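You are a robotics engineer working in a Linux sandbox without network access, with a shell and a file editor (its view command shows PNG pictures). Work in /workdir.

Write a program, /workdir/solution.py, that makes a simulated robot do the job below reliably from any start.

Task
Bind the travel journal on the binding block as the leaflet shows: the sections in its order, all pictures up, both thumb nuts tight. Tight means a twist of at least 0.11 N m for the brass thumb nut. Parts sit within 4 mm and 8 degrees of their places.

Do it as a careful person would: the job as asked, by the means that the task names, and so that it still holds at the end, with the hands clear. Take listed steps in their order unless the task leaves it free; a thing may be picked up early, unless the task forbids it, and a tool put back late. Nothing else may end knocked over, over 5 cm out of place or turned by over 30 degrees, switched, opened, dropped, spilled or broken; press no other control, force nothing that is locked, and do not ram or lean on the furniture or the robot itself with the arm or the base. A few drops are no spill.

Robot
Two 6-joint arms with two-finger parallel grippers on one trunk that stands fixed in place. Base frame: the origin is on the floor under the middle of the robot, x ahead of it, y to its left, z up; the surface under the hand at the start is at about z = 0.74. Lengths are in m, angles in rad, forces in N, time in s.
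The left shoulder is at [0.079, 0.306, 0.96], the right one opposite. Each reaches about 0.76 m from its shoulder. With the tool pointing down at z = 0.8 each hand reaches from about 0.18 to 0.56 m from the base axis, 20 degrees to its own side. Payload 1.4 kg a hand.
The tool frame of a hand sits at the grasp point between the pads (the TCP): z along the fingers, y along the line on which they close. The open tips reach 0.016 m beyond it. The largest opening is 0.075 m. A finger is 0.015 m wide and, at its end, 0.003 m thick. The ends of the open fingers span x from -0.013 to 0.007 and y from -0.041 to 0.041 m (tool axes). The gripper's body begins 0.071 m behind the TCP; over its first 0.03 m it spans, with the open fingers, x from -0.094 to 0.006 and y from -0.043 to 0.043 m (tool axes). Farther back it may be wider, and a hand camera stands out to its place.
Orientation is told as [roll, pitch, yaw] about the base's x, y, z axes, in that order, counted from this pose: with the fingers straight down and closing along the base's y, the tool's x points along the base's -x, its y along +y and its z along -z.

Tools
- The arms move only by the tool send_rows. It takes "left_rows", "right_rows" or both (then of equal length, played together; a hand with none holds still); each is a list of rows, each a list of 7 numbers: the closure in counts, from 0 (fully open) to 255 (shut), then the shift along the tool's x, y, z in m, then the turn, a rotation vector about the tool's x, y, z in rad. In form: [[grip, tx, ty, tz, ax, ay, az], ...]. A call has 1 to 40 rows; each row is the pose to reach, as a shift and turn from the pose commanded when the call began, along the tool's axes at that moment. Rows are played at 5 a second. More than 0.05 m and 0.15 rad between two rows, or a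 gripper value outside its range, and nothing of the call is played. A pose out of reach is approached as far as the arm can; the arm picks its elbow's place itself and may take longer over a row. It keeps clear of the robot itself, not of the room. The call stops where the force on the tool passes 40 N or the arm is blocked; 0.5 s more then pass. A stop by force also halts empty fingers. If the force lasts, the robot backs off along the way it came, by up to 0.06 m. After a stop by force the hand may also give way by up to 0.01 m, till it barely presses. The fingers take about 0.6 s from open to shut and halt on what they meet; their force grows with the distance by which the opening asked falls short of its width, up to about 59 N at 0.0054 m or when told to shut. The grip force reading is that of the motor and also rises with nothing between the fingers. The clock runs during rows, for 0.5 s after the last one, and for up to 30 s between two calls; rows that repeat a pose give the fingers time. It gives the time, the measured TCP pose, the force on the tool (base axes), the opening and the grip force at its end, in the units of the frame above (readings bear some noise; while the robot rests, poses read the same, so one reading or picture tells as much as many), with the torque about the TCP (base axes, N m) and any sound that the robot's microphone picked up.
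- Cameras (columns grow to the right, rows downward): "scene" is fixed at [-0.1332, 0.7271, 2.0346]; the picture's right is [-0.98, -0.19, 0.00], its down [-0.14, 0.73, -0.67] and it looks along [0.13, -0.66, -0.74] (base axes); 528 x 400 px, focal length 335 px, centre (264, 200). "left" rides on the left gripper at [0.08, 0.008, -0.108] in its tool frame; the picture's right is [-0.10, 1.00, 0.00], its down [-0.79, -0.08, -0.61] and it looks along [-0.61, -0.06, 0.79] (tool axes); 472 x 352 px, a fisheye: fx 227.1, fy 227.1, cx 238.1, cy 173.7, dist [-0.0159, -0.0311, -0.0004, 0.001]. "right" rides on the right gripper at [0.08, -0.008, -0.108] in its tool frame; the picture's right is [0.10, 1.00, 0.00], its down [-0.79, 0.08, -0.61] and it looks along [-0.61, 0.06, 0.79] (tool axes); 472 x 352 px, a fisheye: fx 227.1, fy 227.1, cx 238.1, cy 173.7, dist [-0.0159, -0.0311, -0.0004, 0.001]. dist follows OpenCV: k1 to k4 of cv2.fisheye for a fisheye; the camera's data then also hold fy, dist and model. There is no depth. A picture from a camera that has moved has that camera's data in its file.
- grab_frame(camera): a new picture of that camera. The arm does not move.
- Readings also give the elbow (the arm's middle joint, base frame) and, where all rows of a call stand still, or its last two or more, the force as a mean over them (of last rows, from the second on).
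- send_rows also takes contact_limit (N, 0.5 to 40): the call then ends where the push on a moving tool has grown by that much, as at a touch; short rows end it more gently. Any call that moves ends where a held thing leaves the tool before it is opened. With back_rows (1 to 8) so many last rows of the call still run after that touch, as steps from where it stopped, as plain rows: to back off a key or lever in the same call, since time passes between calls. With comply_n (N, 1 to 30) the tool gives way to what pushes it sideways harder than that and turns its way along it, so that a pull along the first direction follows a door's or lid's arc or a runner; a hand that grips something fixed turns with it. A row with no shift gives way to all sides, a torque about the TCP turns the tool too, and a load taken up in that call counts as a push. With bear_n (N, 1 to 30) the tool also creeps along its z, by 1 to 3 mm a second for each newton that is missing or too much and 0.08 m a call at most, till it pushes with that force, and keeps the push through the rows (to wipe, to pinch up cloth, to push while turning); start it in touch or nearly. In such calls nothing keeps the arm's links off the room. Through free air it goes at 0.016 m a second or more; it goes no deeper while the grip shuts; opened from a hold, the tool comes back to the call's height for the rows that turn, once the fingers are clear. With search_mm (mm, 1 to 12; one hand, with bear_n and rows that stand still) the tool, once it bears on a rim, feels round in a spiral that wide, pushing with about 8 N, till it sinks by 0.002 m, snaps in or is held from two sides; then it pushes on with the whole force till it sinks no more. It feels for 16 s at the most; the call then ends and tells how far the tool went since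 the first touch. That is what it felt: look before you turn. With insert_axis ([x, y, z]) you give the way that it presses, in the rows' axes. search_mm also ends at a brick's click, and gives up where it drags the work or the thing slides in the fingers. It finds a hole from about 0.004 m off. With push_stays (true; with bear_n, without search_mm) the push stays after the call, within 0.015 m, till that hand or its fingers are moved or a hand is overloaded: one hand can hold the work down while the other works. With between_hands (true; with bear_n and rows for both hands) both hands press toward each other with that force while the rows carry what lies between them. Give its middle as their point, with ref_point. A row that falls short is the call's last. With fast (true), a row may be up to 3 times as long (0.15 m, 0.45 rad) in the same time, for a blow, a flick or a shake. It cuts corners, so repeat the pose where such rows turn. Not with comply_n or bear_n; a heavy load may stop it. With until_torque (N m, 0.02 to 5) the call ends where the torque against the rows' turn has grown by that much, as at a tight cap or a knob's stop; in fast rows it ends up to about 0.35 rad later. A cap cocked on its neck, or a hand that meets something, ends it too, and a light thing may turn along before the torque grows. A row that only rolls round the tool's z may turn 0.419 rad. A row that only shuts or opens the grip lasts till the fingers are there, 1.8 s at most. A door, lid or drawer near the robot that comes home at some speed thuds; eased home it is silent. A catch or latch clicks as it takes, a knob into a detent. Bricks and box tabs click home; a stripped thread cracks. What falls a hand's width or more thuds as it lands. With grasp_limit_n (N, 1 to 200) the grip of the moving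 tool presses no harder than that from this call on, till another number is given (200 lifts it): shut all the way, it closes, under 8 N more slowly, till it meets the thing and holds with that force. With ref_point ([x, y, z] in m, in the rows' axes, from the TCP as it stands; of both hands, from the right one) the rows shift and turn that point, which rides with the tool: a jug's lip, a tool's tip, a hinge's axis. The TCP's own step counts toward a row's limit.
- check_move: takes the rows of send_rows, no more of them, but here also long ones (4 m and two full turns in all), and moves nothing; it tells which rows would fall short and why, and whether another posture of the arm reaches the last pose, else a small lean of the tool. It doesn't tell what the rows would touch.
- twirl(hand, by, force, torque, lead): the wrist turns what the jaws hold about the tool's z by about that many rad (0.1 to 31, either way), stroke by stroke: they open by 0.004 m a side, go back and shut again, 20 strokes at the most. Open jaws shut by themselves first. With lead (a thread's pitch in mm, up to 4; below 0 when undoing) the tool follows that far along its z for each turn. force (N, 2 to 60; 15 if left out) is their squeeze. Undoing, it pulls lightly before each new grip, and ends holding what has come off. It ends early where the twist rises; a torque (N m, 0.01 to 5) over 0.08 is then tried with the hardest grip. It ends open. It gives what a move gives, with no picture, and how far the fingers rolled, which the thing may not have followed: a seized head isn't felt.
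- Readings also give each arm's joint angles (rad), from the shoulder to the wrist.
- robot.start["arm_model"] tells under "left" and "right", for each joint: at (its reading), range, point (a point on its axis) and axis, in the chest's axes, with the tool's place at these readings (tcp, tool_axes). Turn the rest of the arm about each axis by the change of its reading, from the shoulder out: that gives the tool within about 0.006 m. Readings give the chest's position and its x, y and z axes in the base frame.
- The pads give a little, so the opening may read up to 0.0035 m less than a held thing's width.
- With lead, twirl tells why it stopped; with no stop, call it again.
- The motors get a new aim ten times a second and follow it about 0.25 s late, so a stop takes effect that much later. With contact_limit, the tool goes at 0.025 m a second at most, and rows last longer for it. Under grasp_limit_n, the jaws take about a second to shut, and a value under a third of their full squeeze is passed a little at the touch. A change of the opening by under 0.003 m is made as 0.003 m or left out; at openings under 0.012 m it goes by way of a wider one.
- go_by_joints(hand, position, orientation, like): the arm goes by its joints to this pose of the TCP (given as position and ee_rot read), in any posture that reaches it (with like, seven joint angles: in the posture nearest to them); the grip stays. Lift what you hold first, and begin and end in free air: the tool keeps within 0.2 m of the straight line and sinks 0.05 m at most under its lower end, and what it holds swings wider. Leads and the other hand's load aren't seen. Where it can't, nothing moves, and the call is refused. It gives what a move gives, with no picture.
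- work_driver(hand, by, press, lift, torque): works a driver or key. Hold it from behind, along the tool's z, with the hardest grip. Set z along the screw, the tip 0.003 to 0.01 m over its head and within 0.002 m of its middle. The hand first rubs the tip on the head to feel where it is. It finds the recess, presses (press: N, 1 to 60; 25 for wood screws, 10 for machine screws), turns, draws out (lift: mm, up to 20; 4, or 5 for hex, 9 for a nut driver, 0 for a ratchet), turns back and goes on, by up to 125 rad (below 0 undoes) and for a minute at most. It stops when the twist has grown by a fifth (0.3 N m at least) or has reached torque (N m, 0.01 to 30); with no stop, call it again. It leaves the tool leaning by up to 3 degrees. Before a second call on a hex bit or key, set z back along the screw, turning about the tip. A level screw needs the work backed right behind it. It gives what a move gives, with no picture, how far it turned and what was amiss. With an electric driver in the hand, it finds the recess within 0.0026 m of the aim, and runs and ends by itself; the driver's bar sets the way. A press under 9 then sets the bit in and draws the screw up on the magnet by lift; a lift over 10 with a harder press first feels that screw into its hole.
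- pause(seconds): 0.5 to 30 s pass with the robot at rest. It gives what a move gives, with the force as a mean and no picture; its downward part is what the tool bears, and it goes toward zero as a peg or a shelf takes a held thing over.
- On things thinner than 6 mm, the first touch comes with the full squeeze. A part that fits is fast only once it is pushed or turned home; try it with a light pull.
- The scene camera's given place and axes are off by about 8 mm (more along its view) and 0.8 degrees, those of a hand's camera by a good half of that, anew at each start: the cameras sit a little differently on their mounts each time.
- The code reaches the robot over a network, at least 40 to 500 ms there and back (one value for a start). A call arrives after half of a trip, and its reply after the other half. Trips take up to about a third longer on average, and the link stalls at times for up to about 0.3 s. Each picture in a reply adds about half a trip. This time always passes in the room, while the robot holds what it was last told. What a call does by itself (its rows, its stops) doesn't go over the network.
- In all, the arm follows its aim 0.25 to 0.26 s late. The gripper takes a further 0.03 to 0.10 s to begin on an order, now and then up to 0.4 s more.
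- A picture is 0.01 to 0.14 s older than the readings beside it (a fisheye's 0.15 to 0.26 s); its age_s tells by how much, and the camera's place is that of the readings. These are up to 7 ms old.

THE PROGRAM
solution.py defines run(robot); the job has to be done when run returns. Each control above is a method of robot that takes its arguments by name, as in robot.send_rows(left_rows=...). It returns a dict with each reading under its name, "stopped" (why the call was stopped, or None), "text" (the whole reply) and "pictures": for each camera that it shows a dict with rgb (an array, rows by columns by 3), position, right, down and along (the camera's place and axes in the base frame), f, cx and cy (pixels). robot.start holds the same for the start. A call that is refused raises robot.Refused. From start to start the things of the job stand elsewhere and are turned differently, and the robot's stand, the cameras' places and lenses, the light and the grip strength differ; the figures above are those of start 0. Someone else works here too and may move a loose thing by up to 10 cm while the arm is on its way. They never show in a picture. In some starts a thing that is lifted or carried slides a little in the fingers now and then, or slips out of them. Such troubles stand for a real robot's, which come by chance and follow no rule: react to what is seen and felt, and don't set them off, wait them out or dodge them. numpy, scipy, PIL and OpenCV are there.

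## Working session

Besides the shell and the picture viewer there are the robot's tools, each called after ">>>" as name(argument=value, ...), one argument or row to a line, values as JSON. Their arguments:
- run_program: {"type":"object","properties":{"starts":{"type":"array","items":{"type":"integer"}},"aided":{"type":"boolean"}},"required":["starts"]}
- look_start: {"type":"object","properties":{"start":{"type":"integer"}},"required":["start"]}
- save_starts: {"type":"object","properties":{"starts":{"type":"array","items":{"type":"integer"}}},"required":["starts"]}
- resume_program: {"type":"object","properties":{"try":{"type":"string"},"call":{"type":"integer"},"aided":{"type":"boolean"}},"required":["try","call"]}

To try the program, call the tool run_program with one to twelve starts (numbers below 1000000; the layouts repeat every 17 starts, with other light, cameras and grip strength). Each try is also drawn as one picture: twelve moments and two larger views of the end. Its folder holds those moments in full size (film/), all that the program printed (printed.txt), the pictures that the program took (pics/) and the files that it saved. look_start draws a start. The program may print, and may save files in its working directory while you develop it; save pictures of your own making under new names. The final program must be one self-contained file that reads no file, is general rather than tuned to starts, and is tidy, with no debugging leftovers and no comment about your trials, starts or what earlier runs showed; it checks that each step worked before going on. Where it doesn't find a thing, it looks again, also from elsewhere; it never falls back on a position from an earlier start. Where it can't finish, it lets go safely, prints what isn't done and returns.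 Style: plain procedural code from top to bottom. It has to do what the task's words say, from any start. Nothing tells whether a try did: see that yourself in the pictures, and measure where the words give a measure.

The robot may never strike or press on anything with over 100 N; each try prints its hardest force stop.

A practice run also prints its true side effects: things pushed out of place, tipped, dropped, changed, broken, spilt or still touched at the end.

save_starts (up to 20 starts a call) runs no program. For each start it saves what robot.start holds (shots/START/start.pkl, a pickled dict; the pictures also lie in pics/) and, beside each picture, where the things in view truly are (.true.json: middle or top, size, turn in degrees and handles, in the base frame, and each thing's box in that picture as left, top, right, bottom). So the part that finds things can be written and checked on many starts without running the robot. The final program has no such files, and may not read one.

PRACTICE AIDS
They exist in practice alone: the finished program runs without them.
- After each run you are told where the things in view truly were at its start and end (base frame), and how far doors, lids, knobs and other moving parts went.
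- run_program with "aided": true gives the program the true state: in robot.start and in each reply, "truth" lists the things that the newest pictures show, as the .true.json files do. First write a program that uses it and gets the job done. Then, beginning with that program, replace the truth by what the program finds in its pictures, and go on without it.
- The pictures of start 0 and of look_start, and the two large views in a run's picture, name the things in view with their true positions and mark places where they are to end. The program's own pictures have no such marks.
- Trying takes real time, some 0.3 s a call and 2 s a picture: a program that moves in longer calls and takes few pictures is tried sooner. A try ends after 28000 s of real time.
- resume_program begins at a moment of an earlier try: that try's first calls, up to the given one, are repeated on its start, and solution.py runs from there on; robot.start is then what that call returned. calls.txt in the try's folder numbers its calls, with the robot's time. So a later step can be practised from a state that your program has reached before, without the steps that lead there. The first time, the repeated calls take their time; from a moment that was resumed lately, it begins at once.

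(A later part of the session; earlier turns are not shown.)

```bash
cd /workdir && cat src/60_handling.py src/70_steps.py
```

```text
# ---------------------------------------------------------------- taking and putting down

PLATE_IN_HAND = np.array([0.003, 0.0005, 0.002, 0.012, 0.05, 0.008])
SMALL_IN_HAND = np.array([0.002, 0.0005, 0.002, 0.008, 0.005, 0.008])
PLATE_SLIDES = list(product((0, -0.004, 0.004), (0, 0.003), (0, -0.12, 0.12)))
SMALL_SLIDES = [(x, 0, 0) for x in (0, -0.002, 0.002, -0.004, 0.004, -0.006, 0.006)]


def grips(arm, width):
    return width - 0.0045 < arm.opening < width + 0.003


def hold_at(arm, T):
    """The tool pose that puts the held thing at T."""
    return T @ inverse(arm.held.T)


def lift(job, arm, height, speed=0.05):
    move(job, arm, within_reach(arm, shifted(tool_of(arm), UP * height)), speed=speed, rest=1)


def see_held(job, view):
    """Measures how the held thing sits in the fingers, where it may have slid. Returns how far it has.

    A small part looks the same when it is nearer and higher, so its height is kept as it was felt.
    """
    arm, held, tool = view.arm, view.arm.held, tool_at(view.arm, view.q)
    if not grips(arm, held.grasp.width):
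        raise RuntimeError("the %s has left the fingers" % held.name)
    small, fits = held.name not in PAINTS, []
    spread, slides, reaches = (SMALL_IN_HAND, SMALL_SLIDES, (3, 2, 2)) if small else (PLATE_IN_HAND, PLATE_SLIDES, (6, 4, 3, 2))
    for x, z, pitch in slides:
        guess = tool @ pose(PAD_POINT + (x, 0, z), turn((0, pitch, 0))) @ pose(-PAD_POINT) @ held.T
        lever = np.kron(np.eye(2), tool[:3, :3])
        lever[:3, 3:] = np.cross(tool[:3, :3].T, guess[:3, 3] - apply(tool, PAD_POINT)).T
        covariance = lever @ np.diag(spread ** 2) @ lever.T
        if small:
            guess = slid_to(view, guess, (tool @ held.T)[2, 3])
            covariance -= np.outer(covariance[2], covariance[2]) / (covariance[2, 2] + 1e-9)
        fits.append(fit_outline(view, guess, outline_of(held.name), covariance, reaches))
        if fits[0].support > 0.8:
            break
    fit = max(fits, key=lambda fit: fit.count * (1.25 if fit is fits[0] else 1))
    if fit.support < (0.65 if small else 0.45) or fit.seen < 0.3:
        return 0.0
    before, held.T = held.T, inverse(tool) @ fit.T
    return np.linalg.norm(apply(held.T, corners_of(held.name)) - apply(before, corners_of(held.name)), axis=1).max()


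def pick(job, name, plan):
    """Takes a thing; False if it was not as expected."""
    arm, g, thing = plan.arm, plan.grasp, job.things[name]
    arm.gap = g.gap
    above = thing.T @ g.T
    job.failed_grasps.append(above)
    above = shifted(above, UP * (apply(thing.T, corners_of(name))[:, 2].max() + 0.01 - apply(above, hand_points(g.gap))[:, 2].min()))
    travel(job, arm, within_reach(arm, above))
    view = look(job, arm)
    T = see(job, view, name)
    if T is None or (name == "back" and holes_first(view, T) is not T):
        job.things[name].sure = False
        return False
    goal = T @ g.T
    move(job, arm, shifted(goal, UP * 0.008), goal, speed=0.03)
    settle(job, arm, goal, within=(0.001, 0.0008, 0.015, 0.02), tries=3)
    before = tool_of(arm)
    blocked = before[2, 3] - goal[2, 3] > 0.003
    if not blocked:
        set_grip(job, arm, 0, GRIP_FORCE[kind_of(name)], 7)
    if blocked or not grips(arm, g.width):
        job.things[name].sure = False
        set_grip(job, arm, g.gap, rows=4)
        lift(job, arm, 0.03)
        return False
    arm.held = Record(name=name, T=inverse(before) @ T, points=corners_of(name), grasp=g, origin=T)
    arm.held.T[1, 3] -= apply(arm.held.T, g.point)[1]
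    del job.things[name], job.failed_grasps[-1]
    lift(job, arm, 0.02, speed=0.04)
    see_held(job, look(job, arm))
    return True


def let_go(job, arm, rise=0.03):
    held = arm.held
    job.things[held.name], arm.held = thing_at(tool_of(arm) @ held.T, sure=False), None
    set_grip(job, arm, held.grasp.gap, rows=4)
    lift(job, arm, rise)


def put_down(job, arm, goal):
    """Puts the held thing down at a stop on its way."""
    name, origin = arm.held.name, arm.held.origin
    travel(job, arm, within_reach(arm, hold_at(arm, shifted(goal.T, UP * 0.015))))
    see_held(job, look(job, arm))
    T = hold_at(arm, goal.T)
    lowest = apply(goal.T, corners_of(name))[:, 2].min() if name in PAINTS else apply(T, load_points(arm))[:, 2].min()
    T = shifted(T, UP * (goal.floor + 0.0005 - lowest))
    move(job, arm, shifted(T, UP * 0.008), T, speed=0.03)
    let_go(job, arm)
    thing = job.things[name]
    if name in PAINTS:
        job.things[name] = thing_at(levelled(thing.T, goal.floor + thickness(name)), level=abs(goal.floor - REST_Z) < 1e-6)
    else:
        stance = thing.T if is_lying(thing.T) else upright(thing.T)
        height = goal.floor - TABLE_Z + table_height(stance, kind_of(name))
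        job.things[name] = thing_at(shifted(stance, UP * (height - stance[2, 3])), goal.floor == BLOCK_Z, not is_lying(origin))


def slide(job, name, contact, direction, length):
    """Slides a thing with the shut fingertips, after the plates that lie in its way."""
    length, ahead = free_way(job, name, contact, direction, length)
    if ahead:
        find(job, ahead)
        gap = (job.things[ahead].T[:3, 3] - job.things[name].T[:3, 3]) @ direction - 2 * PLATE_HALF[1]
        if gap - length < FINGER_ROOM:
            slide(job, ahead, contact, direction, length - gap + FINGER_ROOM + 0.004)
            gap = (job.things[ahead].T[:3, 3] - job.things[name].T[:3, 3]) @ direction - 2 * PLATE_HALF[1]
            length = min(length, gap - 0.8 * FINGER_ROOM)
    hook = plan_hook(job, name, contact, direction, length) if length > 0.003 else None
    if hook is None:
        return
    arm, thing = hook.arm, job.things[name]
    arm.gap = 0.0
    top = apply(thing.T, corners_of(name))[:, 2].max()
    rise = top + 0.008 - apply(hook.first, hand_points(0))[:, 2].min()
    travel(job, arm, within_reach(arm, shifted(hook.first, UP * rise)))
    move(job, arm, hook.first, speed=0.03)
    settle(job, arm, hook.first, within=(0.003, 0.001, 0.05, 0.05), tries=2)
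    job.things[name] = thing_at(pushed(thing.T, contact, direction, length), sure=False)
    move(job, arm, hook.last, speed=0.03)
    move(job, arm, within_reach(arm, shifted(hook.last, UP * rise - 0.004 * direction)), rest=1)
    find(job, name)


def fetch(job, name, goals, rise):
    """Takes a thing in a grasp that suits one of the goals. It may be slid nearer or change hands on the way."""
    stops = 0
    for _ in range(12):
        find(job, name)
        T = job.things[name].T
        grasps = grasps_for(name, T)
        direct = None if is_lying(T) else plan_move(job, name, T, grasps, goals, rise)
        plan = direct
        if direct is None or (direct.cost > 2 and stops < 2):
            relay = plan_move(job, name, T, grasps, stops_for(job, name, spare_places(job, name, T), goals, rise), 0.015)
            plan = relay if relay and (direct is None or relay.cost < direct.cost) else direct
        way = plan_slide(job, name) if plan is None or plan.grasp.cost > 1.3 else None
        if way and (plan is None or (way.short < 0.02 and name in PAINTS)):
            slide(job, name, way.contact, way.direction, way.length)
            if distance(job.things[name].T, T) > 0.005:
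                continue
        if plan is None:
            raise RuntimeError("there is no way to take the %s" % name)
        if pick(job, name, plan):
            if plan is direct:
                return plan
            put_down(job, plan.arm, plan.goal)
            stops += 1
    raise RuntimeError("the %s could not be taken" % name)


def free_hands(job):
    """After a mishap: notes what was lost, puts down what is still held and lifts the hands."""
    for arm in job.arms.values():
        take_readings(job, job.robot.pause(seconds=1.0))
        held = arm.held
        if held and not grips(arm, held.grasp.width):
            job.things[held.name] = thing_at(levelled(tool_of(arm) @ held.T, REST_Z), sure=False)
            arm.held = None
        elif held:
            lift(job, arm, max(TRAVEL_Z - apply(tool_of(arm), load_points(arm))[:, 2].min(), 0.001), speed=0.03)
            g = Record(**{**vars(held.grasp), "T": inverse(held.T)})
            plan = plan_move(job, held.name, None, [g], spare_places(job, held.name, tool_of(arm) @ held.T), 0.015, [arm])
            floor = apply(held.origin, corners_of(held.name))[:, 2].min()
            put_down(job, arm, plan.goal if plan else goal_at(held.origin, floor=floor))
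        elif arm.opening < arm.gap - 0.002 or (arm.gap == 0 and arm.opening > 0.002):
            set_grip(job, arm, min(arm.opening + 0.012, FULL_OPENING), rows=4)


def persist(job, step, *arguments):
    """Tries a step till it has worked; after a few mishaps the last one is passed on."""
    mishap = None
    for _ in range(6):
        try:
            if mishap:
                free_hands(job)
            if "block" in job.things and not job.things["block"].sure:
                find_block(job)
            return step(job, *arguments)
        except (RuntimeError, job.robot.Refused) as error:
            mishap = error
    raise RuntimeError(mishap)


# ---------------------------------------------------------------- the bar, the plates and the rings

# Where to try next after a miss: along the line of sight and across it.
RETRIES = 1e-3 * np.array([(0, 0), (0, 0), (2, 0), (-2, 0), (0, 1.5), (0, -1.5), (4, 0), (-4, 0), (1, 0), (-1, 0)])
POSTS_SPREAD = np.array([0.001, 0.001, 0.0003, 0.005, 0.005, 0.02])


def retry_offset(view, point, retry):
    toward = unit((view.T[:3, 3] - point) * (1, 1, 0))
    return retry[0] * toward + retry[1] * np.cross(UP, toward)


def too_high(arm, T, point):
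    """How far a point of the held thing is above where it would be with the thing at T."""
    return apply(tool_of(arm) @ arm.held.T, point)[2] - apply(T, point)[2]


def enter(job, arm, T, point, depth):
    """Lowers the held thing through the pose where a point of it should enter, and on by depth.

    The shoulder alone brings it there, so that no other joint's friction can spoil the aim. Returns the depth missed.
    """
    at, height = apply(arm.held.T, point), apply(T, point)[2]
    q = arm.q + arm.play
    inside = sunk(arm, q, at, height - 0.0015)
    path = [q + share * (inside - q) for share in eased(abs(inside - q)[1], 0.005)]
    path += straight_path(arm, tool_at(arm, inside), shifted(tool_at(arm, inside), UP * (0.0015 - depth)), 0.02)
    follow(job, arm, path)
    return too_high(arm, shifted(T, UP * -depth), point)


def line_up(job, arm, T, point, within):
    """Holds the held thing a little above a pose, so that a point of it is on target when the shoulder sinks."""
    goal, at = hold_at(arm, T), apply(arm.held.T, point)
    above = tool_at(arm, sunk(arm, joints_at(arm, goal), at, apply(T, point)[2] + 0.0045))
    move(job, arm, shifted(above, UP * 0.003), above, speed=0.05)
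    settle(job, arm, goal, at, within, tries=6, ahead=True)


def look_at_block(job, arm):
    """A picture by the carrying hand, and the block's pose in it; once the posts stand on it, they show it too."""
    view = look(job, arm)
    see_held(job, view)
    seen = see_block(job, view)
    B = job.things["block"].T if seen is None else seen
    if arm.held.name != "bar":
        lowest, tips = stack_height(job) + 0.007, (0, 0, POST_TOP)
        fit = fit_outline(past_load(view), B @ POCKET, lambda eye: post_edges(eye, lowest), POSTS_SPREAD, (3, 2, 2))
        if fit.support > 0.5:
            return view, between(shifted(B, apply(fit.T, tips) - apply(B @ POCKET, tips)), job.things["block"].T, 0.35)
    if seen is None:
        job.things["block"].sure = False
        raise RuntimeError("the block is not where it was")
    return view, B


def bar_is_seated(job):
    view = look_at(job, apply(job.things["block"].T @ POCKET, (0, 0, 0.03)), 0.07)
    B = see(job, past_things(job, view, ["bar"]), "block", seen=0.2)
    seat = (job.things["block"].T if B is None else B) @ POCKET
    fit = fit_small(placed(view), seat, "bar", (0.002, 0.002, 0.001, 0.05, 0.05, 0.04))
    posts = np.array([(0, y, z) for y in (POST_Y, -POST_Y) for z in (0, POST_TOP)])
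    return fit.support > 0.6 and np.linalg.norm(apply(fit.T, posts) - apply(seat, posts), axis=1).max() < 0.0032


def stand_bar_on_block(job, goals):
    """Stands the bar on the block beside its pocket, where it rights itself and can be taken anew at a known height."""
    B = job.things["block"].T
    spots = [goal_at(B @ flat_pose(u, 0, 0.005, yaw), 3 * abs(u), 1, BLOCK_Z) for u in (-0.025, 0, 0.025, 0.05)
             for yaw in np.arange(24) * np.pi / 12]
    plan = fetch(job, "bar", stops_for(job, "bar", spots, goals, 0.03), 0.03)
    travel(job, plan.arm, within_reach(plan.arm, hold_at(plan.arm, shifted(plan.goal.T, UP * 0.015))))
    plan.goal.T = look_at_block(job, plan.arm)[1] @ inverse(B) @ plan.goal.T
    put_down(job, plan.arm, plan.goal)


def set_bar(job):
    seats = [POCKET, POCKET @ flat_pose(0, 0, 0, np.pi)]
    goals = [goal_at(job.things["block"].T @ seat, slant_cost=4) for seat in seats]
    find(job, "bar")
    if abs(job.things["bar"].T[2, 3] - BLOCK_Z) > 0.002 or is_lying(job.things["bar"].T):
        stand_bar_on_block(job, goals)
    goals = [goal_at(job.things["block"].T @ seat, slant_cost=4) for seat in seats]
    plan = fetch(job, "bar", goals, 0.03)
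    arm, rim = plan.arm, seats[plan.goal is goals[1]] @ pose(-POCKET[2, 3] * UP)
    for retry in RETRIES * 0.6:
        travel(job, arm, hold_at(arm, shifted(job.things["block"].T @ rim, UP * 0.016)), BLOCK_Z + 0.012)
        view, B = look_at_block(job, arm)
        T = slid_to(view, B @ rim, BLOCK_Z)
        T = shifted(T, retry_offset(view, T[:3, 3], retry))
        line_up(job, arm, T, (0, 0, 0), (0.0004, 0.001, 0.035, 0.01))
        if enter(job, arm, T, (0, 0, 0), 0.006) < 0.004:
            break
    else:
        raise RuntimeError("the bar does not go into its pocket")
    let_go(job, arm)
    if not bar_is_seated(job):
        raise RuntimeError("the bar is not in its pocket")
    note_on_block(job, "bar", POCKET)


def beside(arm, T, B):
    """The tool pose moved off the block's side, toward the robot, so that the camera sees past the load."""
    across = B[:3, 1] * -np.sign(B[:3, 1] @ turn((0, 0, bearing(arm, T[:3, 3])[0]))[:, 0])
    options = np.array([shifted(T, way * across) for way in (0.09, 0.075, 0.06, -0.075)])
    return within_reach(arm, options[np.minimum(room_at(arm, options)[1], 0).argmax()])


def plate_is_down(job, arm, name, seat):
    for view in (lambda: look(job, arm), lambda: look_at(job, apply(job.things["block"].T, seat[:3, 3]), 0.06)):
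        T = job.things["block"].T @ seat
        fit = fit_outline(view(), T, outline_of(name), (0.003, 0.003, 0.002, 0.02, 0.02, 0.05), (8, 5, 3, 2, 2))
        if fit.support > 0.45 and np.linalg.norm(apply(fit.T, HOLES) - apply(T, HOLES), axis=1).max() < 0.005 and lean_of(fit.T) < 0.06:
            return True
    return False


def lay_plate(job, name):
    seat = pose((0, 0, stack_height(job) + thickness(name)))
    entry = POCKET[2, 3] + POST_TOP + thickness(name)
    plan = fetch(job, name, [goal_at(shifted(job.things["block"].T @ seat, UP * 0.013), slant_cost=1)], entry - seat[2, 3] - 0.008)
    arm, holes = plan.arm, HOLES.mean(0)
    for retry in RETRIES:
        B = job.things["block"].T
        travel(job, arm, beside(arm, hold_at(arm, B @ pose((0, 0, entry + 0.008))), B), B[2, 3] + entry)
        view, B = look_at_block(job, arm)
        B = shifted(B, retry_offset(view, apply(B, holes), retry))
        for _ in range(3):
            line_up(job, arm, B @ pose((0, 0, entry)), holes, (0.0007, 0.001, 0.035, 0.015))
            if see_held(job, look(job, arm)) < 0.0012:
                break
        tips = apply(hold_at(arm, np.eye(4)), hand_points(arm.opening))[:, 2].min()
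        release = seat[2, 3] - thickness(name) - min(tips, -thickness(name) - 0.003) + 0.0015
        if enter(job, arm, B @ pose((0, 0, entry)), holes, min(0.01, entry - release)) < 0.0045:
            break
        lift(job, arm, 0.01)
    else:
        raise RuntimeError("the %s does not go over the posts" % name)
    if release < entry - 0.012:
        move(job, arm, hold_at(arm, B @ pose((0, 0, release))), speed=0.04)
        if too_high(arm, B @ pose((0, 0, release)), holes) > 0.007:
            raise RuntimeError("the %s sticks on the posts" % name)
    let_go(job, arm)
    if not plate_is_down(job, arm, name, seat):
        raise RuntimeError("the %s does not lie on the stack" % name)
    note_on_block(job, name, seat)


def thread_ring(job, name, hole, half, depth, lowest):
    """Puts a washer or a nut over a post and lets it go there; half is half its height, and depth how far it is lowered."""
    tip = hole + (0, 0, POCKET[2, 3] + POST_TOP)
    spot = apply(job.things["block"].T, tip)
    plan = fetch(job, name, [goal_at(flat_pose(*spot, yaw), slant_cost=9) for yaw in np.arange(24) * np.pi / 12], half + 0.016)
    arm, R = plan.arm, plan.goal.T[:3, :3]
    away = unit((spot - (hold_at(arm, plan.goal.T) @ arm.mount)[:3, 3]) * (1, 1, 0))
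    for retry in RETRIES:
        travel(job, arm, within_reach(arm, hold_at(arm, pose(spot + 0.008 * away + UP * (half + 0.02), R))), 0.835)
        view, B = look_at_block(job, arm)
        spot = apply(B, tip) + retry_offset(view, apply(B, tip), retry)
        line_up(job, arm, pose(spot + UP * half, R), (0, 0, 0), (0.0005, 0.001, 0.05, 0.1))
        if enter(job, arm, pose(spot + UP * half, R), (0, 0, 0), depth) < depth - 0.0035:
            break
    else:
        raise RuntimeError("the %s does not go over its post" % name)
    let_go(job, arm, 0.015)
    seat = pose(hole + (0, 0, lowest))
    T = shifted(job.things["block"].T @ seat, (spot - apply(job.things["block"].T, tip)) * (0.5, 0.5, 0))
    for view in (lambda: look(job, arm), lambda: look_at(job, T[:3, 3], 0.04, 0.75)):
        fit = fit_small(view(), T, kind_of(name))
        if fit.support > 0.5 and np.linalg.norm(fit.T[:3, 3] - T[:3, 3]) < 0.0045:
            return note_on_block(job, name, seat)
    raise RuntimeError("the %s is not on its post" % name)


def put_washer(job, name, hole):
    thread_ring(job, name, hole, WASHER_HEIGHT / 2, 0.007, stack_height(job) + WASHER_HEIGHT / 2)


def put_nut(job, name, hole):
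    thread_ring(job, name, hole, NUT_HEIGHT / 2, 0.007, POCKET[2, 3] + POST_TOP)


def square_stack(job):
    """Evens up the stack's sides between the fingers."""
    find_block(job)
    B, width = job.things["block"].T, 2 * PLATE_HALF[1]
    grasps = [grasp((u, 0, 0.012), yaw, tilt, roll, width, 12 * (0.06 - u) + abs(tilt) + 20 * abs(roll), -0.001, spare=0.019)
              for u in np.arange(-0.03, 0.07, 0.015) for yaw in (0, np.pi) for tilt in np.radians((-24, -12, 0, 12, 24, 33))
              for roll in (0, -0.03, 0.03)]
    plan = plan_move(job, "block", None, grasps, [goal_at(B)], 0.045)
    if plan is None:
        return
    arm = plan.arm
    arm.gap = FULL_OPENING
    travel(job, arm, shifted(B @ plan.grasp.T, UP * 0.048))
    seen = see_block(job, look(job, arm))
    T = (B if seen is None else seen) @ plan.grasp.T
    move(job, arm, shifted(T, UP * 0.044), T, speed=0.04)
    settle(job, arm, T, within=(0.0007, 0.002, 0.015, 0.015), tries=3)
    set_grip(job, arm, 0, 10, 8)
    set_grip(job, arm, FULL_OPENING, rows=4)
    lift(job, arm, 0.048)
```

```bash
cd /workdir && cat src/45_travel.py src/52_finding.py src/80_screwing.py src/90_run.py
```

```text
# ---------------------------------------------------------------- getting about

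TRAVEL_Z = 0.845


def along_lines(corners, step):
    return np.vstack([np.linspace(a, b, 2 + int(np.linalg.norm(np.subtract(b, a)) / step))
                      for a, b in zip(corners[:-1], corners[1:])])


FINGER_HULL = along_lines(np.vstack([FINGER_OUTLINE, FINGER_ROOT, FINGER_OUTLINE[:1], FINGER_OUTLINE[-1:]]), 0.007)
BODY_HULL = np.vstack([patch(-0.1, 0.006, -0.044, 0.044, 0.015) + (0, 0, -0.069),
                       patch(0.088, 0.088, -0.022, 0.022, 0.015) + (0, 0, -0.1),
                       patch(0.105, 0.105, -0.022, 0.022, 0.015) + (0, 0, -0.118)])


def hand_points(opening):
    """Points on the hull of the fingers, the gripper and its camera, in the tool's frame."""
    finger = FINGER_HULL + (0, opening / 2, 0)
    return np.vstack([finger, finger * (1, -1, 1), BODY_HULL])


def load_points(arm):
    points = hand_points(arm.opening)
    return points if arm.held is None else np.vstack([points, apply(arm.held.T, arm.held.points)])


def within_reach(arm, T):
    """The pose drawn toward the shoulder as far as the elbow needs, or away from the robot's body."""
    for _ in range(60):
        q = joints_at(arm, T)
        if q[2] < JOINT_LOW[2]:
            T = shifted(T, -0.002 * np.array([np.cos(q[0]), np.sin(q[0]), 0]))
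        elif T[0, 3] < 0.35 and body_room(arm, q, max(arm.gap, arm.opening)) < -0.002:
            T = shifted(T, (0.002, 0, 0))
        else:
            break
    return T


def raised(arm, T, height):
    """The pose lifted till the hand and its load are above the height."""
    return within_reach(arm, shifted(T, UP * max(height - apply(T, load_points(arm))[:, 2].min(), 0)))


def travel(job, arm, goal, height=TRAVEL_Z, rest=2):
    """Goes up, across by the joints and down again; the other arm makes way first."""
    other = job.arms[HANDS[1 - HANDS.index(arm.hand)]]
    if SIDE[arm.hand] * goal[1, 3] < 0.4 and SIDE[other.hand] * tool_of(other)[1, 3] < 0.3:
        park(job, other)
    pace = 0.2 if arm.held is None else 0.14
    start = tool_of(arm)
    first, last = raised(arm, start, height), raised(arm, goal, height)
    q0, q1 = joints_at(arm, first), joints_at(arm, last)
    if joint_room(joints_at(arm, goal)) < -0.06:
        raise RuntimeError("a pose is out of the %s arm's reach" % arm.hand)
    length = max(1.15 * np.linalg.norm(difference(last, first)[:3]), 0.33 * np.abs(q1 - q0).max(),
                 0.33 * np.linalg.norm(difference(last, first)[3:]), 1e-6)
    path = straight_path(arm, start, first, 0.6 * pace) if first[2, 3] - start[2, 3] > 0.002 else []
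    path += [joints_at(arm, raised(arm, tool_at(arm, q0 + share * (q1 - q0)), height)) for share in eased(length, pace / 5)]
    path += straight_path(arm, last, goal, 0.5 * pace) if last[2, 3] - goal[2, 3] > 0.002 else []
    follow(job, arm, path, rest)


def hand_pose(x, y, z, yaw=0.0, pitch=0.0, roll=0.0):
    """A tool pose turned by yaw and then leant about the base's x and y."""
    return pose((x, y, z), turn((roll, pitch, 0)) @ turn((0, 0, yaw)) @ TOOL_DOWN)


def park(job, arm):
    side = SIDE[arm.hand]
    travel(job, arm, hand_pose(0.24, 0.45 * side, 0.93, 0.6 * side), rest=0)


def hand_turn(yaw, tilt, roll=0.0):
    """A tool turned by yaw; tilt then lowers the camera's side and roll one finger."""
    return turn((0, 0, yaw)) @ turn((roll, 0, 0)) @ turn((0, -tilt, 0)) @ TOOL_DOWN


def bearing(arm, point):
    """The direction and level distance of a point from the arm's shoulder."""
    offset = point[:2] - (SHOULDER_X, SIDE[arm.hand] * SHOULDER_Y)
    return np.arctan2(offset[1], offset[0]), np.linalg.norm(offset)


# ---------------------------------------------------------------- keeping clear of things

TABLE_CELL = 0.003
TABLE_POINTS = np.stack(np.meshgrid(*[np.arange(a, b, TABLE_CELL) for a, b in WORK_AREA.T], [TABLE_Z], indexing="ij"), -1)[:, :, 0]
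LIKE_TABLE = like_paint(np.array((110, 117, 91)), 0.5, 1.45, 0.05)


def rest_boxes(name):
    """The floor and the two rails under a plate's first place; the sections' rests join up to racks."""
    half, foot = 0.044 if name in SECTION_PAINTS else 0.035, TABLE_Z - REST_Z
    return [((-0.062, -half, foot), (0.062, half, TRAY_Z - REST_Z)),
            ((-0.059, -half, foot), (-0.047, half, 0)), ((0.047, -half, foot), (0.059, half, 0))]


def obstacles(job, ignore=(), rests=True):
    """The boxes of all that is known to stand on the table."""
    boxes = [(thing.T, box) for name, thing in job.things.items() if name not in ignore for box in boxes_of(name)]
    boxes += [(rest, box) for name, rest in job.rests.items() if rests for box in rest_boxes(name)]
    return Record(into=np.array([inverse(T) for T, _ in boxes]), low=np.array([[box[0]] for _, box in boxes]),
                  high=np.array([[box[1]] for _, box in boxes]))


def clearance(boxes, points):
    """How far each point is from the nearest box."""
    local = apply(boxes.into, points)
    outside = np.maximum(boxes.low - local, local - boxes.high)
    return (np.linalg.norm(np.maximum(outside, 0), axis=2) + np.minimum(outside.max(2), 0)).min(0)


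def hand_fits(boxes, T, gap, spare=0.0):
    """Whether the hand is clear of the table and the boxes; the fingertips may come nearest."""
    local = hand_points(gap)
    points = apply(T, local)
    needed = spare + np.interp(local[:, 2], (-0.06, -0.02, 0.012), (0.008, 0.004, 0.0002))
    low = points[:, 2] < TRAVEL_Z + spare
    return bool((points[:, 2] - TABLE_Z > needed).all() and (clearance(boxes, points[low]) > needed[low]).all())


def note_bare_table(job, view):
    """Adds a view's votes on where the table is bare; a vote against counts less, as a thing hides more than its foot."""
    pixels = project(view, TABLE_POINTS)
    colours = sample(cv2.blur(view.image, (2, 2)), pixels)
    shown = (np.linalg.norm(TABLE_POINTS - view.T[:3, 3], axis=-1) < 0.42) & (sample(view.clear, pixels) > 0.99)
    hues = colours[..., ::2] / (colours[..., 1:2] + 0.01)
    likely = shown & (LIKE_TABLE(colours) > 0.2)
    if likely.sum() > 500:
        likely &= np.linalg.norm(hues - np.median(hues[likely], 0), axis=-1) < 0.07
        job.bare += np.where(likely, 1, -0.6) * shown


def is_bare(job, points):
    """Whether bare table was seen under each point."""
    cells = np.round((points[..., :2] - WORK_AREA[0]) / TABLE_CELL).astype(int)
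    cells = np.clip(cells, 0, np.array(job.bare.shape) - 1)
    return job.bare[cells[..., 0], cells[..., 1]] > 0


def look_at(job, point, away, swing=0.0):
    """A picture with the point in front of a camera, at least this far beyond the fingers."""
    options = []
    for arm in job.arms.values():
        views = [(pose(point - R @ (0.006, 0, gap), R), 1.2 * abs(tilt) + 0.8 * abs(yaw - swing) + 12 * (gap - away))
                 for yaw in np.linspace(-1.5, 1.5, 9) for tilt in (-0.2, 0, 0.2, 0.4, 0.6)
                 for R in [hand_turn(bearing(arm, point)[0] + yaw, tilt)] for gap in away + np.arange(0, 0.3, 0.025)]
        poses = np.array([T for T, _ in views])
        joints, rooms = room_at(arm, poses)
        rays = apply(poses, arm.mount[None, :3, 3])[:, 0] - point
        hidden = point[0] + rays[:, 0] * (BEAM_TOP - point[2]) / rays[:, 2] < BEAM_FRONT + 0.02
        costs = bearing(arm, point)[1] + 50 * np.maximum(0.08 - rooms, 0) + 5 * hidden + 3 * np.maximum(-SIDE[arm.hand] * joints[:, 0] - 0.7, 0)
        options += [(cost + more, arm, T) for (T, cost), more in zip(views, costs)]
    boxes = obstacles(job)
    for _, arm, T in sorted(options, key=lambda option: option[0]):
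        if apply(T, hand_points(FULL_OPENING))[:, 2].min() > TABLE_Z + 0.035 and hand_fits(boxes, T, FULL_OPENING, 0.015):
            arm.gap = FULL_OPENING
            travel(job, arm, T)
            view = look(job, arm)
            note_bare_table(job, view)
            return view
    raise RuntimeError("there is no room to look")


# ---------------------------------------------------------------- looking again

def fits_well(fit, seen=0.4):
    return fit.support > 0.6 and fit.seen > seen


def lean_of(T):
    return np.arccos(np.clip(T[2, 2], -1, 1))


def hole_contrast(view, T):
    """How much a plate's holes stand out from it, or None if they are out of sight."""
    contrasts = []
    for hole in HOLES:
        inner, outer = (colour_at(view, apply(T, hole + ring(radius, 0))) for radius in (0.0015, 0.006))
        if inner is not None and outer is not None:
            contrasts.append(np.linalg.norm(inner - outer) / (np.linalg.norm(outer) + 20))
    return np.mean(contrasts) if contrasts else None


def holes_first(view, T):
    """The pose of a plain plate, turned round if its holes show at the other end."""
    turned = T @ flat_pose(0, 0, 0, np.pi)
    here, there = hole_contrast(view, T), hole_contrast(view, turned)
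    return turned if here is not None and there is not None and there > 2 * here + 0.08 else T


def see(job, view, name, outline=None, seen=0.4):
    """A thing's pose as this view has it, if it is about where it was last; the arms learn from the sighting."""
    thing, outline = job.things[name], outline or outline_of(name)
    if name not in FLAT_THINGS:
        fit = fit_small(view, thing.T, kind_of(name), STANDING * (0.5, 0.5, 0.5, 1, 1, 1))
        return None if fit.merit < 0.4 else slid_to(view, fit.T, thing.T[2, 3]) if thing.level else fit.T
    fit = fit_outline(view, thing.T, outline, STANDING * (1, 1, 0.5, 1, 1, 0.6), (8, 5, 3, 2, 2))
    if not fits_well(fit, seen):
        return None
    if not thing.level:
        return fit.T
    free = fit_outline(view, fit.T, outline, 3 * CLOSE, (3, 2))
    if distance(fit.T, thing.T) > 0.004 or abs(wrap(yaw_of(fit.T) - yaw_of(thing.T))) > 0.02:
        thing = job.things[name] = thing_at(levelled(fit.T, thing.T[2, 3]), level=True)
    note_sighting(job, view, free, thing)
    calibrate(job, 1)
    fit = fit_outline(placed(view), thing.T, outline, STANDING * (1, 1, 0.5, 1, 1, 0.6), (4, 2.5, 2))
    return levelled(fit.T, fit.T[2, 3])


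def resting(job, T, kind):
    """A small part's pose, moved to the nearest height at which such a part rests there."""
    floors = (TABLE_Z, BOARD_Z, PEG_Z) if kind == "washer" else (TABLE_Z, BOARD_Z)
    if any((np.abs(apply(inverse(rest), T[:3, 3])[:2]) < rest_boxes(name)[0][1][:2]).all() for name, rest in job.rests.items()):
        floors = (TRAY_Z, REST_Z)
    if (np.abs(apply(inverse(job.things["block"].T), T[:3, 3])[:2]) < BLOCK_HALF).all():
        floors = (BLOCK_Z + BLOCK_BASE, BLOCK_Z + stack_height(job))
    steps = np.array(floors) - TABLE_Z + table_height(T, kind) - T[2, 3]
    step = steps[np.abs(steps).argmin()]
    return shifted(T, UP * step) if abs(step) < 0.0045 else T


def has_room(job, T, name):
    """Whether a small part could be there, within reach and not inside another thing."""
    middle = apply(T, corners_of(name).mean(0, keepdims=True))
    return middle[0, 0] < 0.73 and clearance(obstacles(job, [name], rests=False), middle)[0] > 0


def inspect_small(job, name):
    """Looks at a small part from two sides; False if it is not to be seen near its last place."""
    kind, thing, sightings = kind_of(name), job.things[name], []
    others = [other for other in job.things if other != name and other not in FLAT_THINGS]
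    for swing in (-0.75, 0.75, 0):
        middle = apply(thing.T, corners_of(name).mean(0))
        view = past_things(job, look_at(job, middle, 0.07 if kind == "bar" else 0.05, swing), others)
        fits = [fit_small(view, thing.T, kind)] + spot_small(past_things(job, view, FLAT_THINGS), kind)
        fit = max(fits, key=lambda fit: fit.merit - 2 * distance(fit.T, thing.T))
        if fit.merit > 0.5 and distance(fit.T, thing.T) < 0.16:
            sightings.append((view, fit))
            place = agreed_places(sightings, kind)[0]
            agreed = (place.misses < 0.0065).sum() > 1
            thing.T = resting(job, place.T if agreed else fit.T, kind)
            if agreed and has_room(job, thing.T, name):
                if kind == "bar":
                    for view, _ in sightings[-2:]:
                        thing.T = fit_small(view, thing.T, kind, (0.001, 0.001, 0.001, 0.03, 0.03, 0.03)).T
                return True
        elif not sightings and swing > 0:
            break
    return False


def plate_places(view, name, heights):
    """The poses at which a picture shows this plate."""
    fits = [spot_flat(view, name, z, 2 * ROUGH) for z in heights]
    return sorted([fit for fit in fits if fit], key=lambda fit: -fit.count)


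def inspect_plate(job, name):
    """Looks at a plate from above; False if it is not to be seen near its last place."""
    for swing in (0, 0.75):
        last = job.things[name].T
        view = look_at(job, last[:3, 3], 0.09, swing)
        fit = fit_outline(view, last, outline_of(name), ROUGH, (10, 7, 5, 3, 2, 2))
        fits = [fit] if fit.support > 0.7 and fit.seen > 0.55 else plate_places(view, name, (last[2, 3], REST_Z))
        if fits:
            T = holes_first(view, fits[0].T) if name == "back" else fits[0].T
            tops = [floor + thickness(name) for floor in (REST_Z, TABLE_Z) if abs(floor + thickness(name) - T[2, 3]) < 0.003]
            level = bool(tops) and lean_of(T) < 0.03
            job.things[name] = thing_at(levelled(slid_to(view, T, tops[0]), tops[0]) if level else T, level)
            if distance(T, last) < 0.05:
                return True
    return False


def views_round(job, point):
    return [look_at(job, point + offset, 0.12, swing) for offset, swing in (
        ((0, 0, 0), 0), ((-0.03, 0.06, 0), 1.1), ((-0.03, -0.06, 0), -1.1), ((-0.1, 0, 0), 0))]


def likely_places(job, views, name):
    if name in PAINTS:
        fits = [fit for view in views for fit in plate_places(view, name, (TABLE_Z + 0.01, BLOCK_Z + 0.015))]
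        return [fit.T for fit in sorted(fits, key=lambda fit: -fit.count)[:2]]
    others = [other for other in job.things if other != name]
    places = small_places(job, views, kind_of(name), others)[:2]
    places += small_places(job, views, kind_of(name), [other for other in others if other not in FLAT_THINGS])[:2]
    return [place.T for place in places if place.weight > 0.4 and has_room(job, place.T, name)]


def find(job, name):
    """Makes sure where a thing is: it looks where the thing was, then round that place, then everywhere."""
    inspect = inspect_plate if name in PAINTS else inspect_small
    if name in job.things and (job.things[name].sure or inspect(job, name)):
        job.things[name].sure = True
        return
    last = job.things.pop(name, None)
    for search in range(0 if last else 1, 3):
        views = survey_views(job, (0.05 * (search - 1), 0, 0)) if search else views_round(job, np.r_[last.T[:2, 3], REST_Z])
        for T in likely_places(job, views, name):
            job.things[name] = thing_at(T, sure=False)
            if inspect(job, name):
                job.things[name].sure = True
                return
            del job.things[name]
    raise RuntimeError("the %s is not to be found" % name)


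def stack_height(job):
    return sum(thickness(name) for name, thing in job.things.items() if name in PAINTS and thing.on_block is not None)


def note_on_block(job, name, T):
    """Notes that a part has its place, given in the block's frame."""
    job.things[name] = thing_at(job.things["block"].T @ T)
    job.things[name].on_block = T


def see_block(job, view):
    """The block's pose as this view has it; what lies on the block goes with it."""
    loaded = "bar" in job.things and job.things["bar"].on_block is not None
    clear = past_load(view)
    if loaded:
        clear = without(clear, apply(job.things["block"].T, box_corners((-0.087, -0.031, 0), (0.087, 0.031, stack_height(job)))))
    B = see(job, clear, "block", block_outline(not loaded), 0.15)
    placed(view)
    for thing in job.things.values():
        if thing.on_block is not None:
            thing.T = job.things["block"].T @ thing.on_block
    return B


def find_block(job):
    """Finds the block again, by the top plate once it bears one."""
    stack = [name for name, thing in job.things.items() if name in PAINTS and thing.on_block is not None]
    top = max(stack, key=lambda name: job.things[name].on_block[2, 3]) if stack else "block"
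    for swing, away in ((0, 0.1), (0.75, 0.14), (-0.75, 0.14)):
        view = look_at(job, job.things[top].T[:3, 3], away, swing)
        if see_block(job, view) is not None:
            job.things["block"].sure = True
            return
        fit = spot_flat(view, top, job.things[top].T[2, 3], CLOSE)
        if fit:
            turned = abs(wrap(yaw_of(fit.T) - yaw_of(job.things["block"].T))) > np.pi / 2
            job.things["block"] = thing_at(levelled(fit.T @ flat_pose(0, 0, 0, np.pi * turned), BLOCK_Z), level=True)
    raise RuntimeError("the block is not to be found")


# ---------------------------------------------------------------- screwing the nuts down

THREAD_PITCH, NUT_GAP = 0.001, 0.026
LIGHT_GRIP, FIRM_GRIP = 15, 55
SEATED_TWIST, TIGHT_TWIST = 0.105, 0.27


def round_nut(middle, yaw, tilt):
    """The tool pose with the fingertips on both sides of a nut."""
    return grasp(middle, yaw, tilt, 0, 2 * NUT_RADIUS, lowest=middle[2] - 0.0038).T


def plan_strokes(job, name):
    """The arm, tilt and range of yaws for the longest stroke round a nut."""
    middle, options = job.things[name].T[:3, 3], []
    boxes = obstacles(job, [name] + WASHERS)
    for arm in job.arms.values():
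        yaws = bearing(arm, middle)[0] + np.arange(-2.4, 2.41, 0.06)
        for tilt in np.radians((0, 7, 14, 21, 28, 35)):
            poses = np.array([round_nut(middle - 0.004 * UP, yaw, tilt) for yaw in yaws])
            joints, room = room_at(arm, poses, NUT_GAP)
            able = (room > 0.03) & (joints[:, 2] > JOINT_LOW[2] + 0.15)
            able &= [fits and hand_fits(boxes, T, NUT_GAP, 0.001) for fits, T in zip(able, poses)]
            ends = np.flatnonzero(np.diff(np.r_[0, able, 0])).reshape(-1, 2)
            options += [Record(arm=arm, tilt=tilt, low=yaws[a], high=yaws[b - 1]) for a, b in ends]
    plan = max(options, key=lambda option: option.high - option.low - 2 * option.tilt, default=None)
    if plan is None or plan.high - plan.low < 0.7:
        raise RuntimeError("no hand can turn the %s" % name)
    return plan


def swing(job, plan, middle, start, end, rate=0.14, rest=1):
    """Turns the hand round the nut. Returns the twist against a clockwise turn that is felt at the end."""
    path = [joints_at(plan.arm, round_nut(middle, start + share * (end - start), plan.tilt)) for share in eased(abs(end - start), rate)]
    follow(job, plan.arm, path, rest)
    return plan.arm.twist


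def grip_nut(job, plan, name, middle, yaw, force):
    """Centres the open fingers on the nut by sight and shuts them. Returns the nut's middle."""
    arm = plan.arm
    fit = fit_outline(look(job, arm), pose(middle), nut_outline, (0.003, 0.003, 0.0003, 0.003, 0.003, 1), (6, 4, 2.5, 2))
    if fit.support > 0.5:
        middle = np.r_[fit.T[:2, 3], middle[2]]
    settle(job, arm, round_nut(middle, yaw, plan.tilt), PAD_POINT, (0.001, 0.001, 0.03, 0.1), 2)
    set_grip(job, arm, 0, force, 6)
    if not grips(arm, 2 * NUT_RADIUS):
        raise RuntimeError("the fingers missed the %s" % name)
    return middle


def tighten(job, name):
    """Runs a nut down with a light grip, which slips once it is seated, and tightens it with a firm one."""
    find_block(job)
    plan, thing = plan_strokes(job, name), job.things[name]
    arm, middle = plan.arm, thing.T[:3, 3].copy()
    seated_z = BLOCK_Z + stack_height(job) + WASHER_HEIGHT + NUT_HEIGHT / 2
    arm.gap = NUT_GAP
    travel(job, arm, shifted(round_nut(middle, plan.high, plan.tilt), UP * 0.02))
    fit = fit_small(look(job, arm), thing.T, "nut", STANDING * (1, 1, 0.2, 1, 1, 1))
    if fit.support < 0.5:
        raise RuntimeError("the %s is not to be seen on its post" % name)
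    middle[:2] = fit.T[:2, 3]
    move(job, arm, *(shifted(round_nut(middle, plan.high, plan.tilt), UP * z) for z in (0.014, 0)), speed=0.03)
    seated, turned, twist = middle[2] < seated_z + 0.0003, 0.0, 0.0
    while twist < TIGHT_TWIST:
        if turned > 11 * 2 * np.pi:
            raise RuntimeError("the %s does not get tight" % name)
        middle = grip_nut(job, plan, name, middle, plan.high, FIRM_GRIP if seated else LIGHT_GRIP)
        yaw = plan.high
        if seated:
            while twist < TIGHT_TWIST and yaw > plan.low + 0.07:
                step = min(0.07 if twist > SEATED_TWIST or yaw == plan.high else 0.14, yaw - plan.low)
                twist, yaw = swing(job, plan, middle, yaw, yaw - step, rest=2), yaw - step
        else:
            seated, yaw = swing(job, plan, middle, yaw, plan.low) > SEATED_TWIST, plan.low
        set_grip(job, arm, NUT_GAP, rows=3)
        turned += plan.high - yaw
        middle[2] = max(middle[2] - THREAD_PITCH * (plan.high - yaw) / (2 * np.pi), seated_z)
        note_on_block(job, name, pose(np.r_[thing.on_block[:2, 3], middle[2] - BLOCK_Z]))
        if twist < TIGHT_TWIST:
            swing(job, plan, middle, yaw, plan.high)
    note_on_block(job, name, pose(np.r_[thing.on_block[:2, 3], seated_z - BLOCK_Z]))
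    lift(job, arm, 0.025)


# ---------------------------------------------------------------- the job

def binding_steps(job):
    """The leaflet's steps: what each brings about, its routine and the routine's arguments."""
    return ([("the post bar in its pocket", set_bar)]
            + [("the %s %s laid on" % (name, "section" if name in SECTION_PAINTS else "cover"), lay_plate, name)
               for name in ["back"] + job.order + ["front"]]
            + [("the %s on" % name, put_washer, name, hole) for name, hole in zip(WASHERS, HOLES)]
            + [("the %s on" % name, put_nut, name, hole) for name, hole in zip(NUTS, HOLES)]
            + [("the stack evened up", square_stack)]
            + [("the %s tight" % name, tighten, name) for name in NUTS + NUTS[:1]]
            + [("the stack evened up again", square_stack)])


def clear_away(job):
    free_hands(job)
    for arm in job.arms.values():
        park(job, arm)


def run(robot):
    job = new_job(robot)
    steps = [("the whole binding",)]
    try:
        persist(job, survey)
        steps = binding_steps(job)
        while steps:
            persist(job, *steps[0][1:])
            steps.pop(0)
        print("The journal is bound.")
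    except RuntimeError as error:
        print("Stopped, as %s. Not done: %s." % (error, "; ".join(step[0] for step in steps)))
    try:
        persist(job, clear_away)
    except RuntimeError as error:
        print("The hands are not clear, as %s." % error)
```

```bash
cd /workdir && sed -n 1,60p src/50_survey.py; cat harness.py
```

```text
# ---------------------------------------------------------------- finding the things

FLAT_THINGS = ["block"] + list(PAINTS)
WASHERS, NUTS = ["first washer", "second washer"], ["first nut", "second nut"]
ROUGH = np.array([0.01, 0.01, 0.01, 0.05, 0.05, 0.1])
CLOSE = np.array([0.004, 0.004, 0.002, 0.01, 0.01, 0.03])


def learn_mount(job, arm):
    """Finds where the camera sits on the hand, with the fingers held up against the wall."""
    side = SIDE[arm.hand]
    for yaw, pitch in ((0.6, -1.1), (0.2, -1.1), (0.8, -0.6)):
        travel(job, arm, pose((0.45, 0.41 * side, 1.13), turn((0, 0, yaw * side)) @ turn((0, pitch, 0)) @ TOOL_DOWN), rest=1)
        mount, support = find_mount(look(job, arm), arm.told_mount, arm.opening)
        if support > 0.8:
            arm.mount = mount
            return
    raise RuntimeError("the %s camera does not show its fingers clearly" % arm.hand)


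def survey_poses(hand):
    side = SIDE[hand]
    return [hand_pose(x, y * side, z, yaw * side, pitch, roll * side) for x, y, z, yaw, pitch, roll in (
        (0.55, 0.38, 0.91, 0.0, -0.35, 0.0), (0.40, 0.38, 0.90, 0.3, 0.0, 0.0), (0.24, 0.36, 0.90, 0.0, 0.1, 0.0),
        (0.24, 0.10, 0.90, -0.5, 0.1, 0.0), (0.40, 0.17, 0.89, 0.0, 0.0, -0.2), (0.56, 0.14, 0.91, -0.2, -0.45, 0.0),
        (0.48, 0.15, 0.89, -1.5, 0.0, 0.0))]


def thing_at(T, level=False, sure=True):
    """What is known of a thing: level if it lies flat at a known height, sure if it needs no new look."""
    return Record(T=T, level=level, sure=sure, on_block=None)


def top_height(name):
    return BLOCK_Z if name == "block" else REST_Z + thickness(name)


def levelled(T, z):
    return flat_pose(T[0, 3], T[1, 3], z, yaw_of(T))


def same_place(A, B, name):
    turned = wrap(yaw_of(A) - yaw_of(B))
    return distance(A, B) < 0.045 and abs(wrap(2 * turned) / 2 if name == "back" else turned) < 0.25


def place_flat_things(job, views):
    """Takes for each thing the place that most views agree on, and calibrates the arms by them."""
    for name in FLAT_THINGS:
        if name in job.things:
            continue
        sightings = [(view, spot_flat(placed(view), name, top_height(name), ROUGH)) for view in views]
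        sightings = [(view, fit) for view, fit in sightings if fit]
        groups = [[(view, fit) for view, fit in sightings if same_place(fit.T, lead.T, name)] for _, lead in sightings]
        if groups:
            group = max(groups, key=lambda g: sum(fit.count * fit.support ** 4 for _, fit in g))
            job.things[name] = thing_at(levelled(max(group, key=lambda s: s[1].count)[1].T, top_height(name)), level=True)
            for view, fit in group:

# ================================================================ development harness (not part of the final program)
import pickle, sys, time, traceback, os
np.set_printoptions(linewidth=220, suppress=True, precision=2)
RESUME = None
STOP_AFTER = None
TR = Record(file=None, depth=0, robot=None)


class Spy:
    def __init__(s, robot, n=0):
        s.r = robot; s.start = robot.start; s.Refused = robot.Refused; s.n = n; s.t = robot.start.get('time', 0)
        s.truth = robot.start.get('truth'); s.log = []; s.views = []; s.tag = ''; s.last = robot.start

    def __getattr__(s, n):
        f = getattr(s.r, n)

        def g(**k):
            s.n += 1
            try:
                r = f(**k)
            except s.Refused as e:
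                say(f'[REFUSED {n}: {e}]'); raise
            s.t = r.get('time', s.t); s.truth = r.get('truth', s.truth)
            if 'left_position' in r: s.last = r
            s.log.append((s.n, n, k, {a: b for a, b in r.items() if a not in ('pictures', 'truth')}))
            if r.get('stopped'): say(f'[STOPPED {n}: {r["stopped"]}]')
            for line in r.get('text', '').splitlines():
                if 'sound' in line.lower() or 'heard' in line.lower(): say('[SOUND ' + line + ']')
            return r
        return g


def say(text):
    TR.file.write(f'{TR.robot.n:4d} {TR.robot.t:6.0f} ' + ' ' * TR.depth + text + '\n'); TR.file.flush()


def brief(x):
    if x is None or isinstance(x, (bool, np.bool_, str, int)): return str(x)
    if isinstance(x, (float, np.floating)): return f'{x:.4g}'
    if isinstance(x, np.ndarray) and x.shape == (4, 4):
        return '<%.1f %.1f %.1f y%.1f l%.1f>' % (*(x[:3, 3] * 1e3), np.degrees(yaw_of(x)), np.degrees(np.arccos(np.clip(abs(x[2, 2]), 0, 1))))
    if isinstance(x, np.ndarray): return str(np.round(x * 1e3, 1)) if x.size < 7 else '.'
    if isinstance(x, Record):
        d = vars(x)
        if 'robot' in d: return ''
        if 'hand' in d and 'image' not in d: return x.hand[0].upper()
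        if 'grasp' in d and 'goal' in d:
            g = x.grasp; R = g.T[:3, :3]
            return f"{x.arm.hand[0].upper()} c{x.cost:.1f} p{brief(g.point)} t{np.degrees(g.tilt):.0f} r{np.degrees(np.arcsin(R[2,1])):.0f} y{np.degrees(np.arctan2(-R[0,1],R[1,1])):.0f}" + (' via' + brief(x.goal.T) if x.goal.floor else '')
        if 'support' in d: return f"fit s{x.support:.2f} v{x.seen:.2f} m{d.get('merit', 0):.2f} {brief(x.T)}"
        if 'low' in d and 'tilt' in d: return f"{x.arm.hand[0].upper()} t{np.degrees(x.tilt):.0f} {x.low:.2f}..{x.high:.2f}"
        if 'first' in d: return f"{x.arm.hand[0].upper()} {brief(x.first)} {brief(x.last)}"
        if 'short' in d: return f"c{brief(x.contact)} d{brief(x.direction)} l{x.length:.3f} short{x.short:.3f}"
        return ''
    if isinstance(x, (tuple, list)): return '(' + ','.join(brief(y) for y in x) + ')' if len(x) < 5 else '.'
    return ''


def traced(name, nest, args=True, when=None):
    f = globals()[name]

    def g(*a, **k):
        caller = sys._getframe(1).f_code.co_name
        if when and caller not in when: return f(*a, **k)
        head = name + ' ' + (' '.join(filter(None, (brief(x) for x in a))) if args else '')
        if nest: say(head); TR.depth += 1
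        t0 = time.process_time()
        try:
            r = f(*a, **k)
        except RuntimeError as e:
            if not getattr(e, 'said', 0): say(f'!! {name}: {e}'); e.said = 1
            raise
        finally:
            TR.depth -= nest
        dt = time.process_time() - t0
        if not nest: say(head + ' -> ' + brief(r) + (f' ({dt:.0f}s cpu)' if dt > 3 else ''))
        elif r is not None: say(' ' + name + ' -> ' + brief(r))
        return r
    globals()[name] = g


for _n in 'survey set_bar stand_bar_on_block lay_plate put_washer put_nut square_stack tighten pick put_down slide inspect_small inspect_plate find_block free_hands bar_is_seated plate_is_down clear_away'.split():
    if _n in globals(): traced(_n, 1, _n != 'put_down')
for _n in 'see see_held enter plan_slide plan_hook plan_strokes grip_nut likely_places'.split():
    if _n in globals(): traced(_n, 0, _n in ('see', 'plan_slide', 'likely_places'))
traced('plan_move', 0, False); traced('settle', 0, False); traced('swing', 0, False); traced("look_at_block", 0, False)
traced('fit_outline', 0, False, ("look_at_block", "plate_is_down", 'grip_nut', 'see', 'inspect_plate'))
traced('fit_small', 0, False, ('see', 'bar_is_seated', 'thread_ring', 'tighten', 'inspect_small'))
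_set_grip = set_grip


def set_grip(job, arm, gap, *a, **k):
    _set_grip(job, arm, gap, *a, **k)
    if gap == 0: say(f'shut -> {arm.opening * 1e3:.1f}')


_look = look


def look(job, arm):
    v = _look(job, arm); r = job.robot
    r.views.append(dict(n=r.n, tag=sys._getframe(1).f_code.co_name + ':' + r.tag, hand=arm.hand, q=v.q, T=v.T.copy(),
                        rgb=np.round(v.image * GREY).astype(np.uint8), opening=arm.opening, mount=arm.mount, lens=arm.lens, truth=r.truth,
                        held=None if arm.held is None else (arm.held.name, arm.held.T.copy()), things={k: t.T.copy() for k, t in job.things.items()}))
    return v


def checkpoint(job, name):
    r = job.robot; job.robot = None
    pickle.dump((r.n, job), open(f'ck_{name}.pkl', 'wb')); job.robot = r
    say(f'## checkpoint {name}')


_persist = persist
STEP = Record(k=0)


def persist(job, step, *arguments):
    TR.job = job
    job.robot.tag = arguments[0] if arguments else ''
    if RESUME and STEP.k <= RESUME[1]:
        if STEP.k == RESUME[1]:
            n, old = pickle.load(open(f'/workdir/runs/{RESUME[0]}/ck_{RESUME[1]}.pkl', 'rb'))
            old.robot = job.robot; old.robot.n = n; vars(job).update(vars(old))
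        elif STEP.k == 0:
            job.order = pickle.load(open(f'/workdir/runs/{RESUME[0]}/ck_0.pkl', 'rb'))[1].order
        STEP.k += 1
        return
    if STOP_AFTER is not None and STEP.k > STOP_AFTER: return
    _persist(job, step, *arguments)
    checkpoint(job, STEP.k); STEP.k += 1


_run = run


def run(robot):
    TR.file = open('trace.txt', 'w'); TR.robot = Spy(robot); STEP.k = 0; TR.depth = 0
    try:
        _run(TR.robot)
    except Exception:
        say(traceback.format_exc()); print(traceback.format_exc()[-600:])
    finally:
        pickle.dump(dict(views=TR.robot.views, log=TR.robot.log), open('dev.pkl', 'wb')); checkpoint(TR.job, 'end')
        text = open('trace.txt').read()
        print(f'calls {TR.robot.n} t {TR.robot.t:.0f} pictures {len(TR.robot.views)} mishaps {text.count("!!")}')
```

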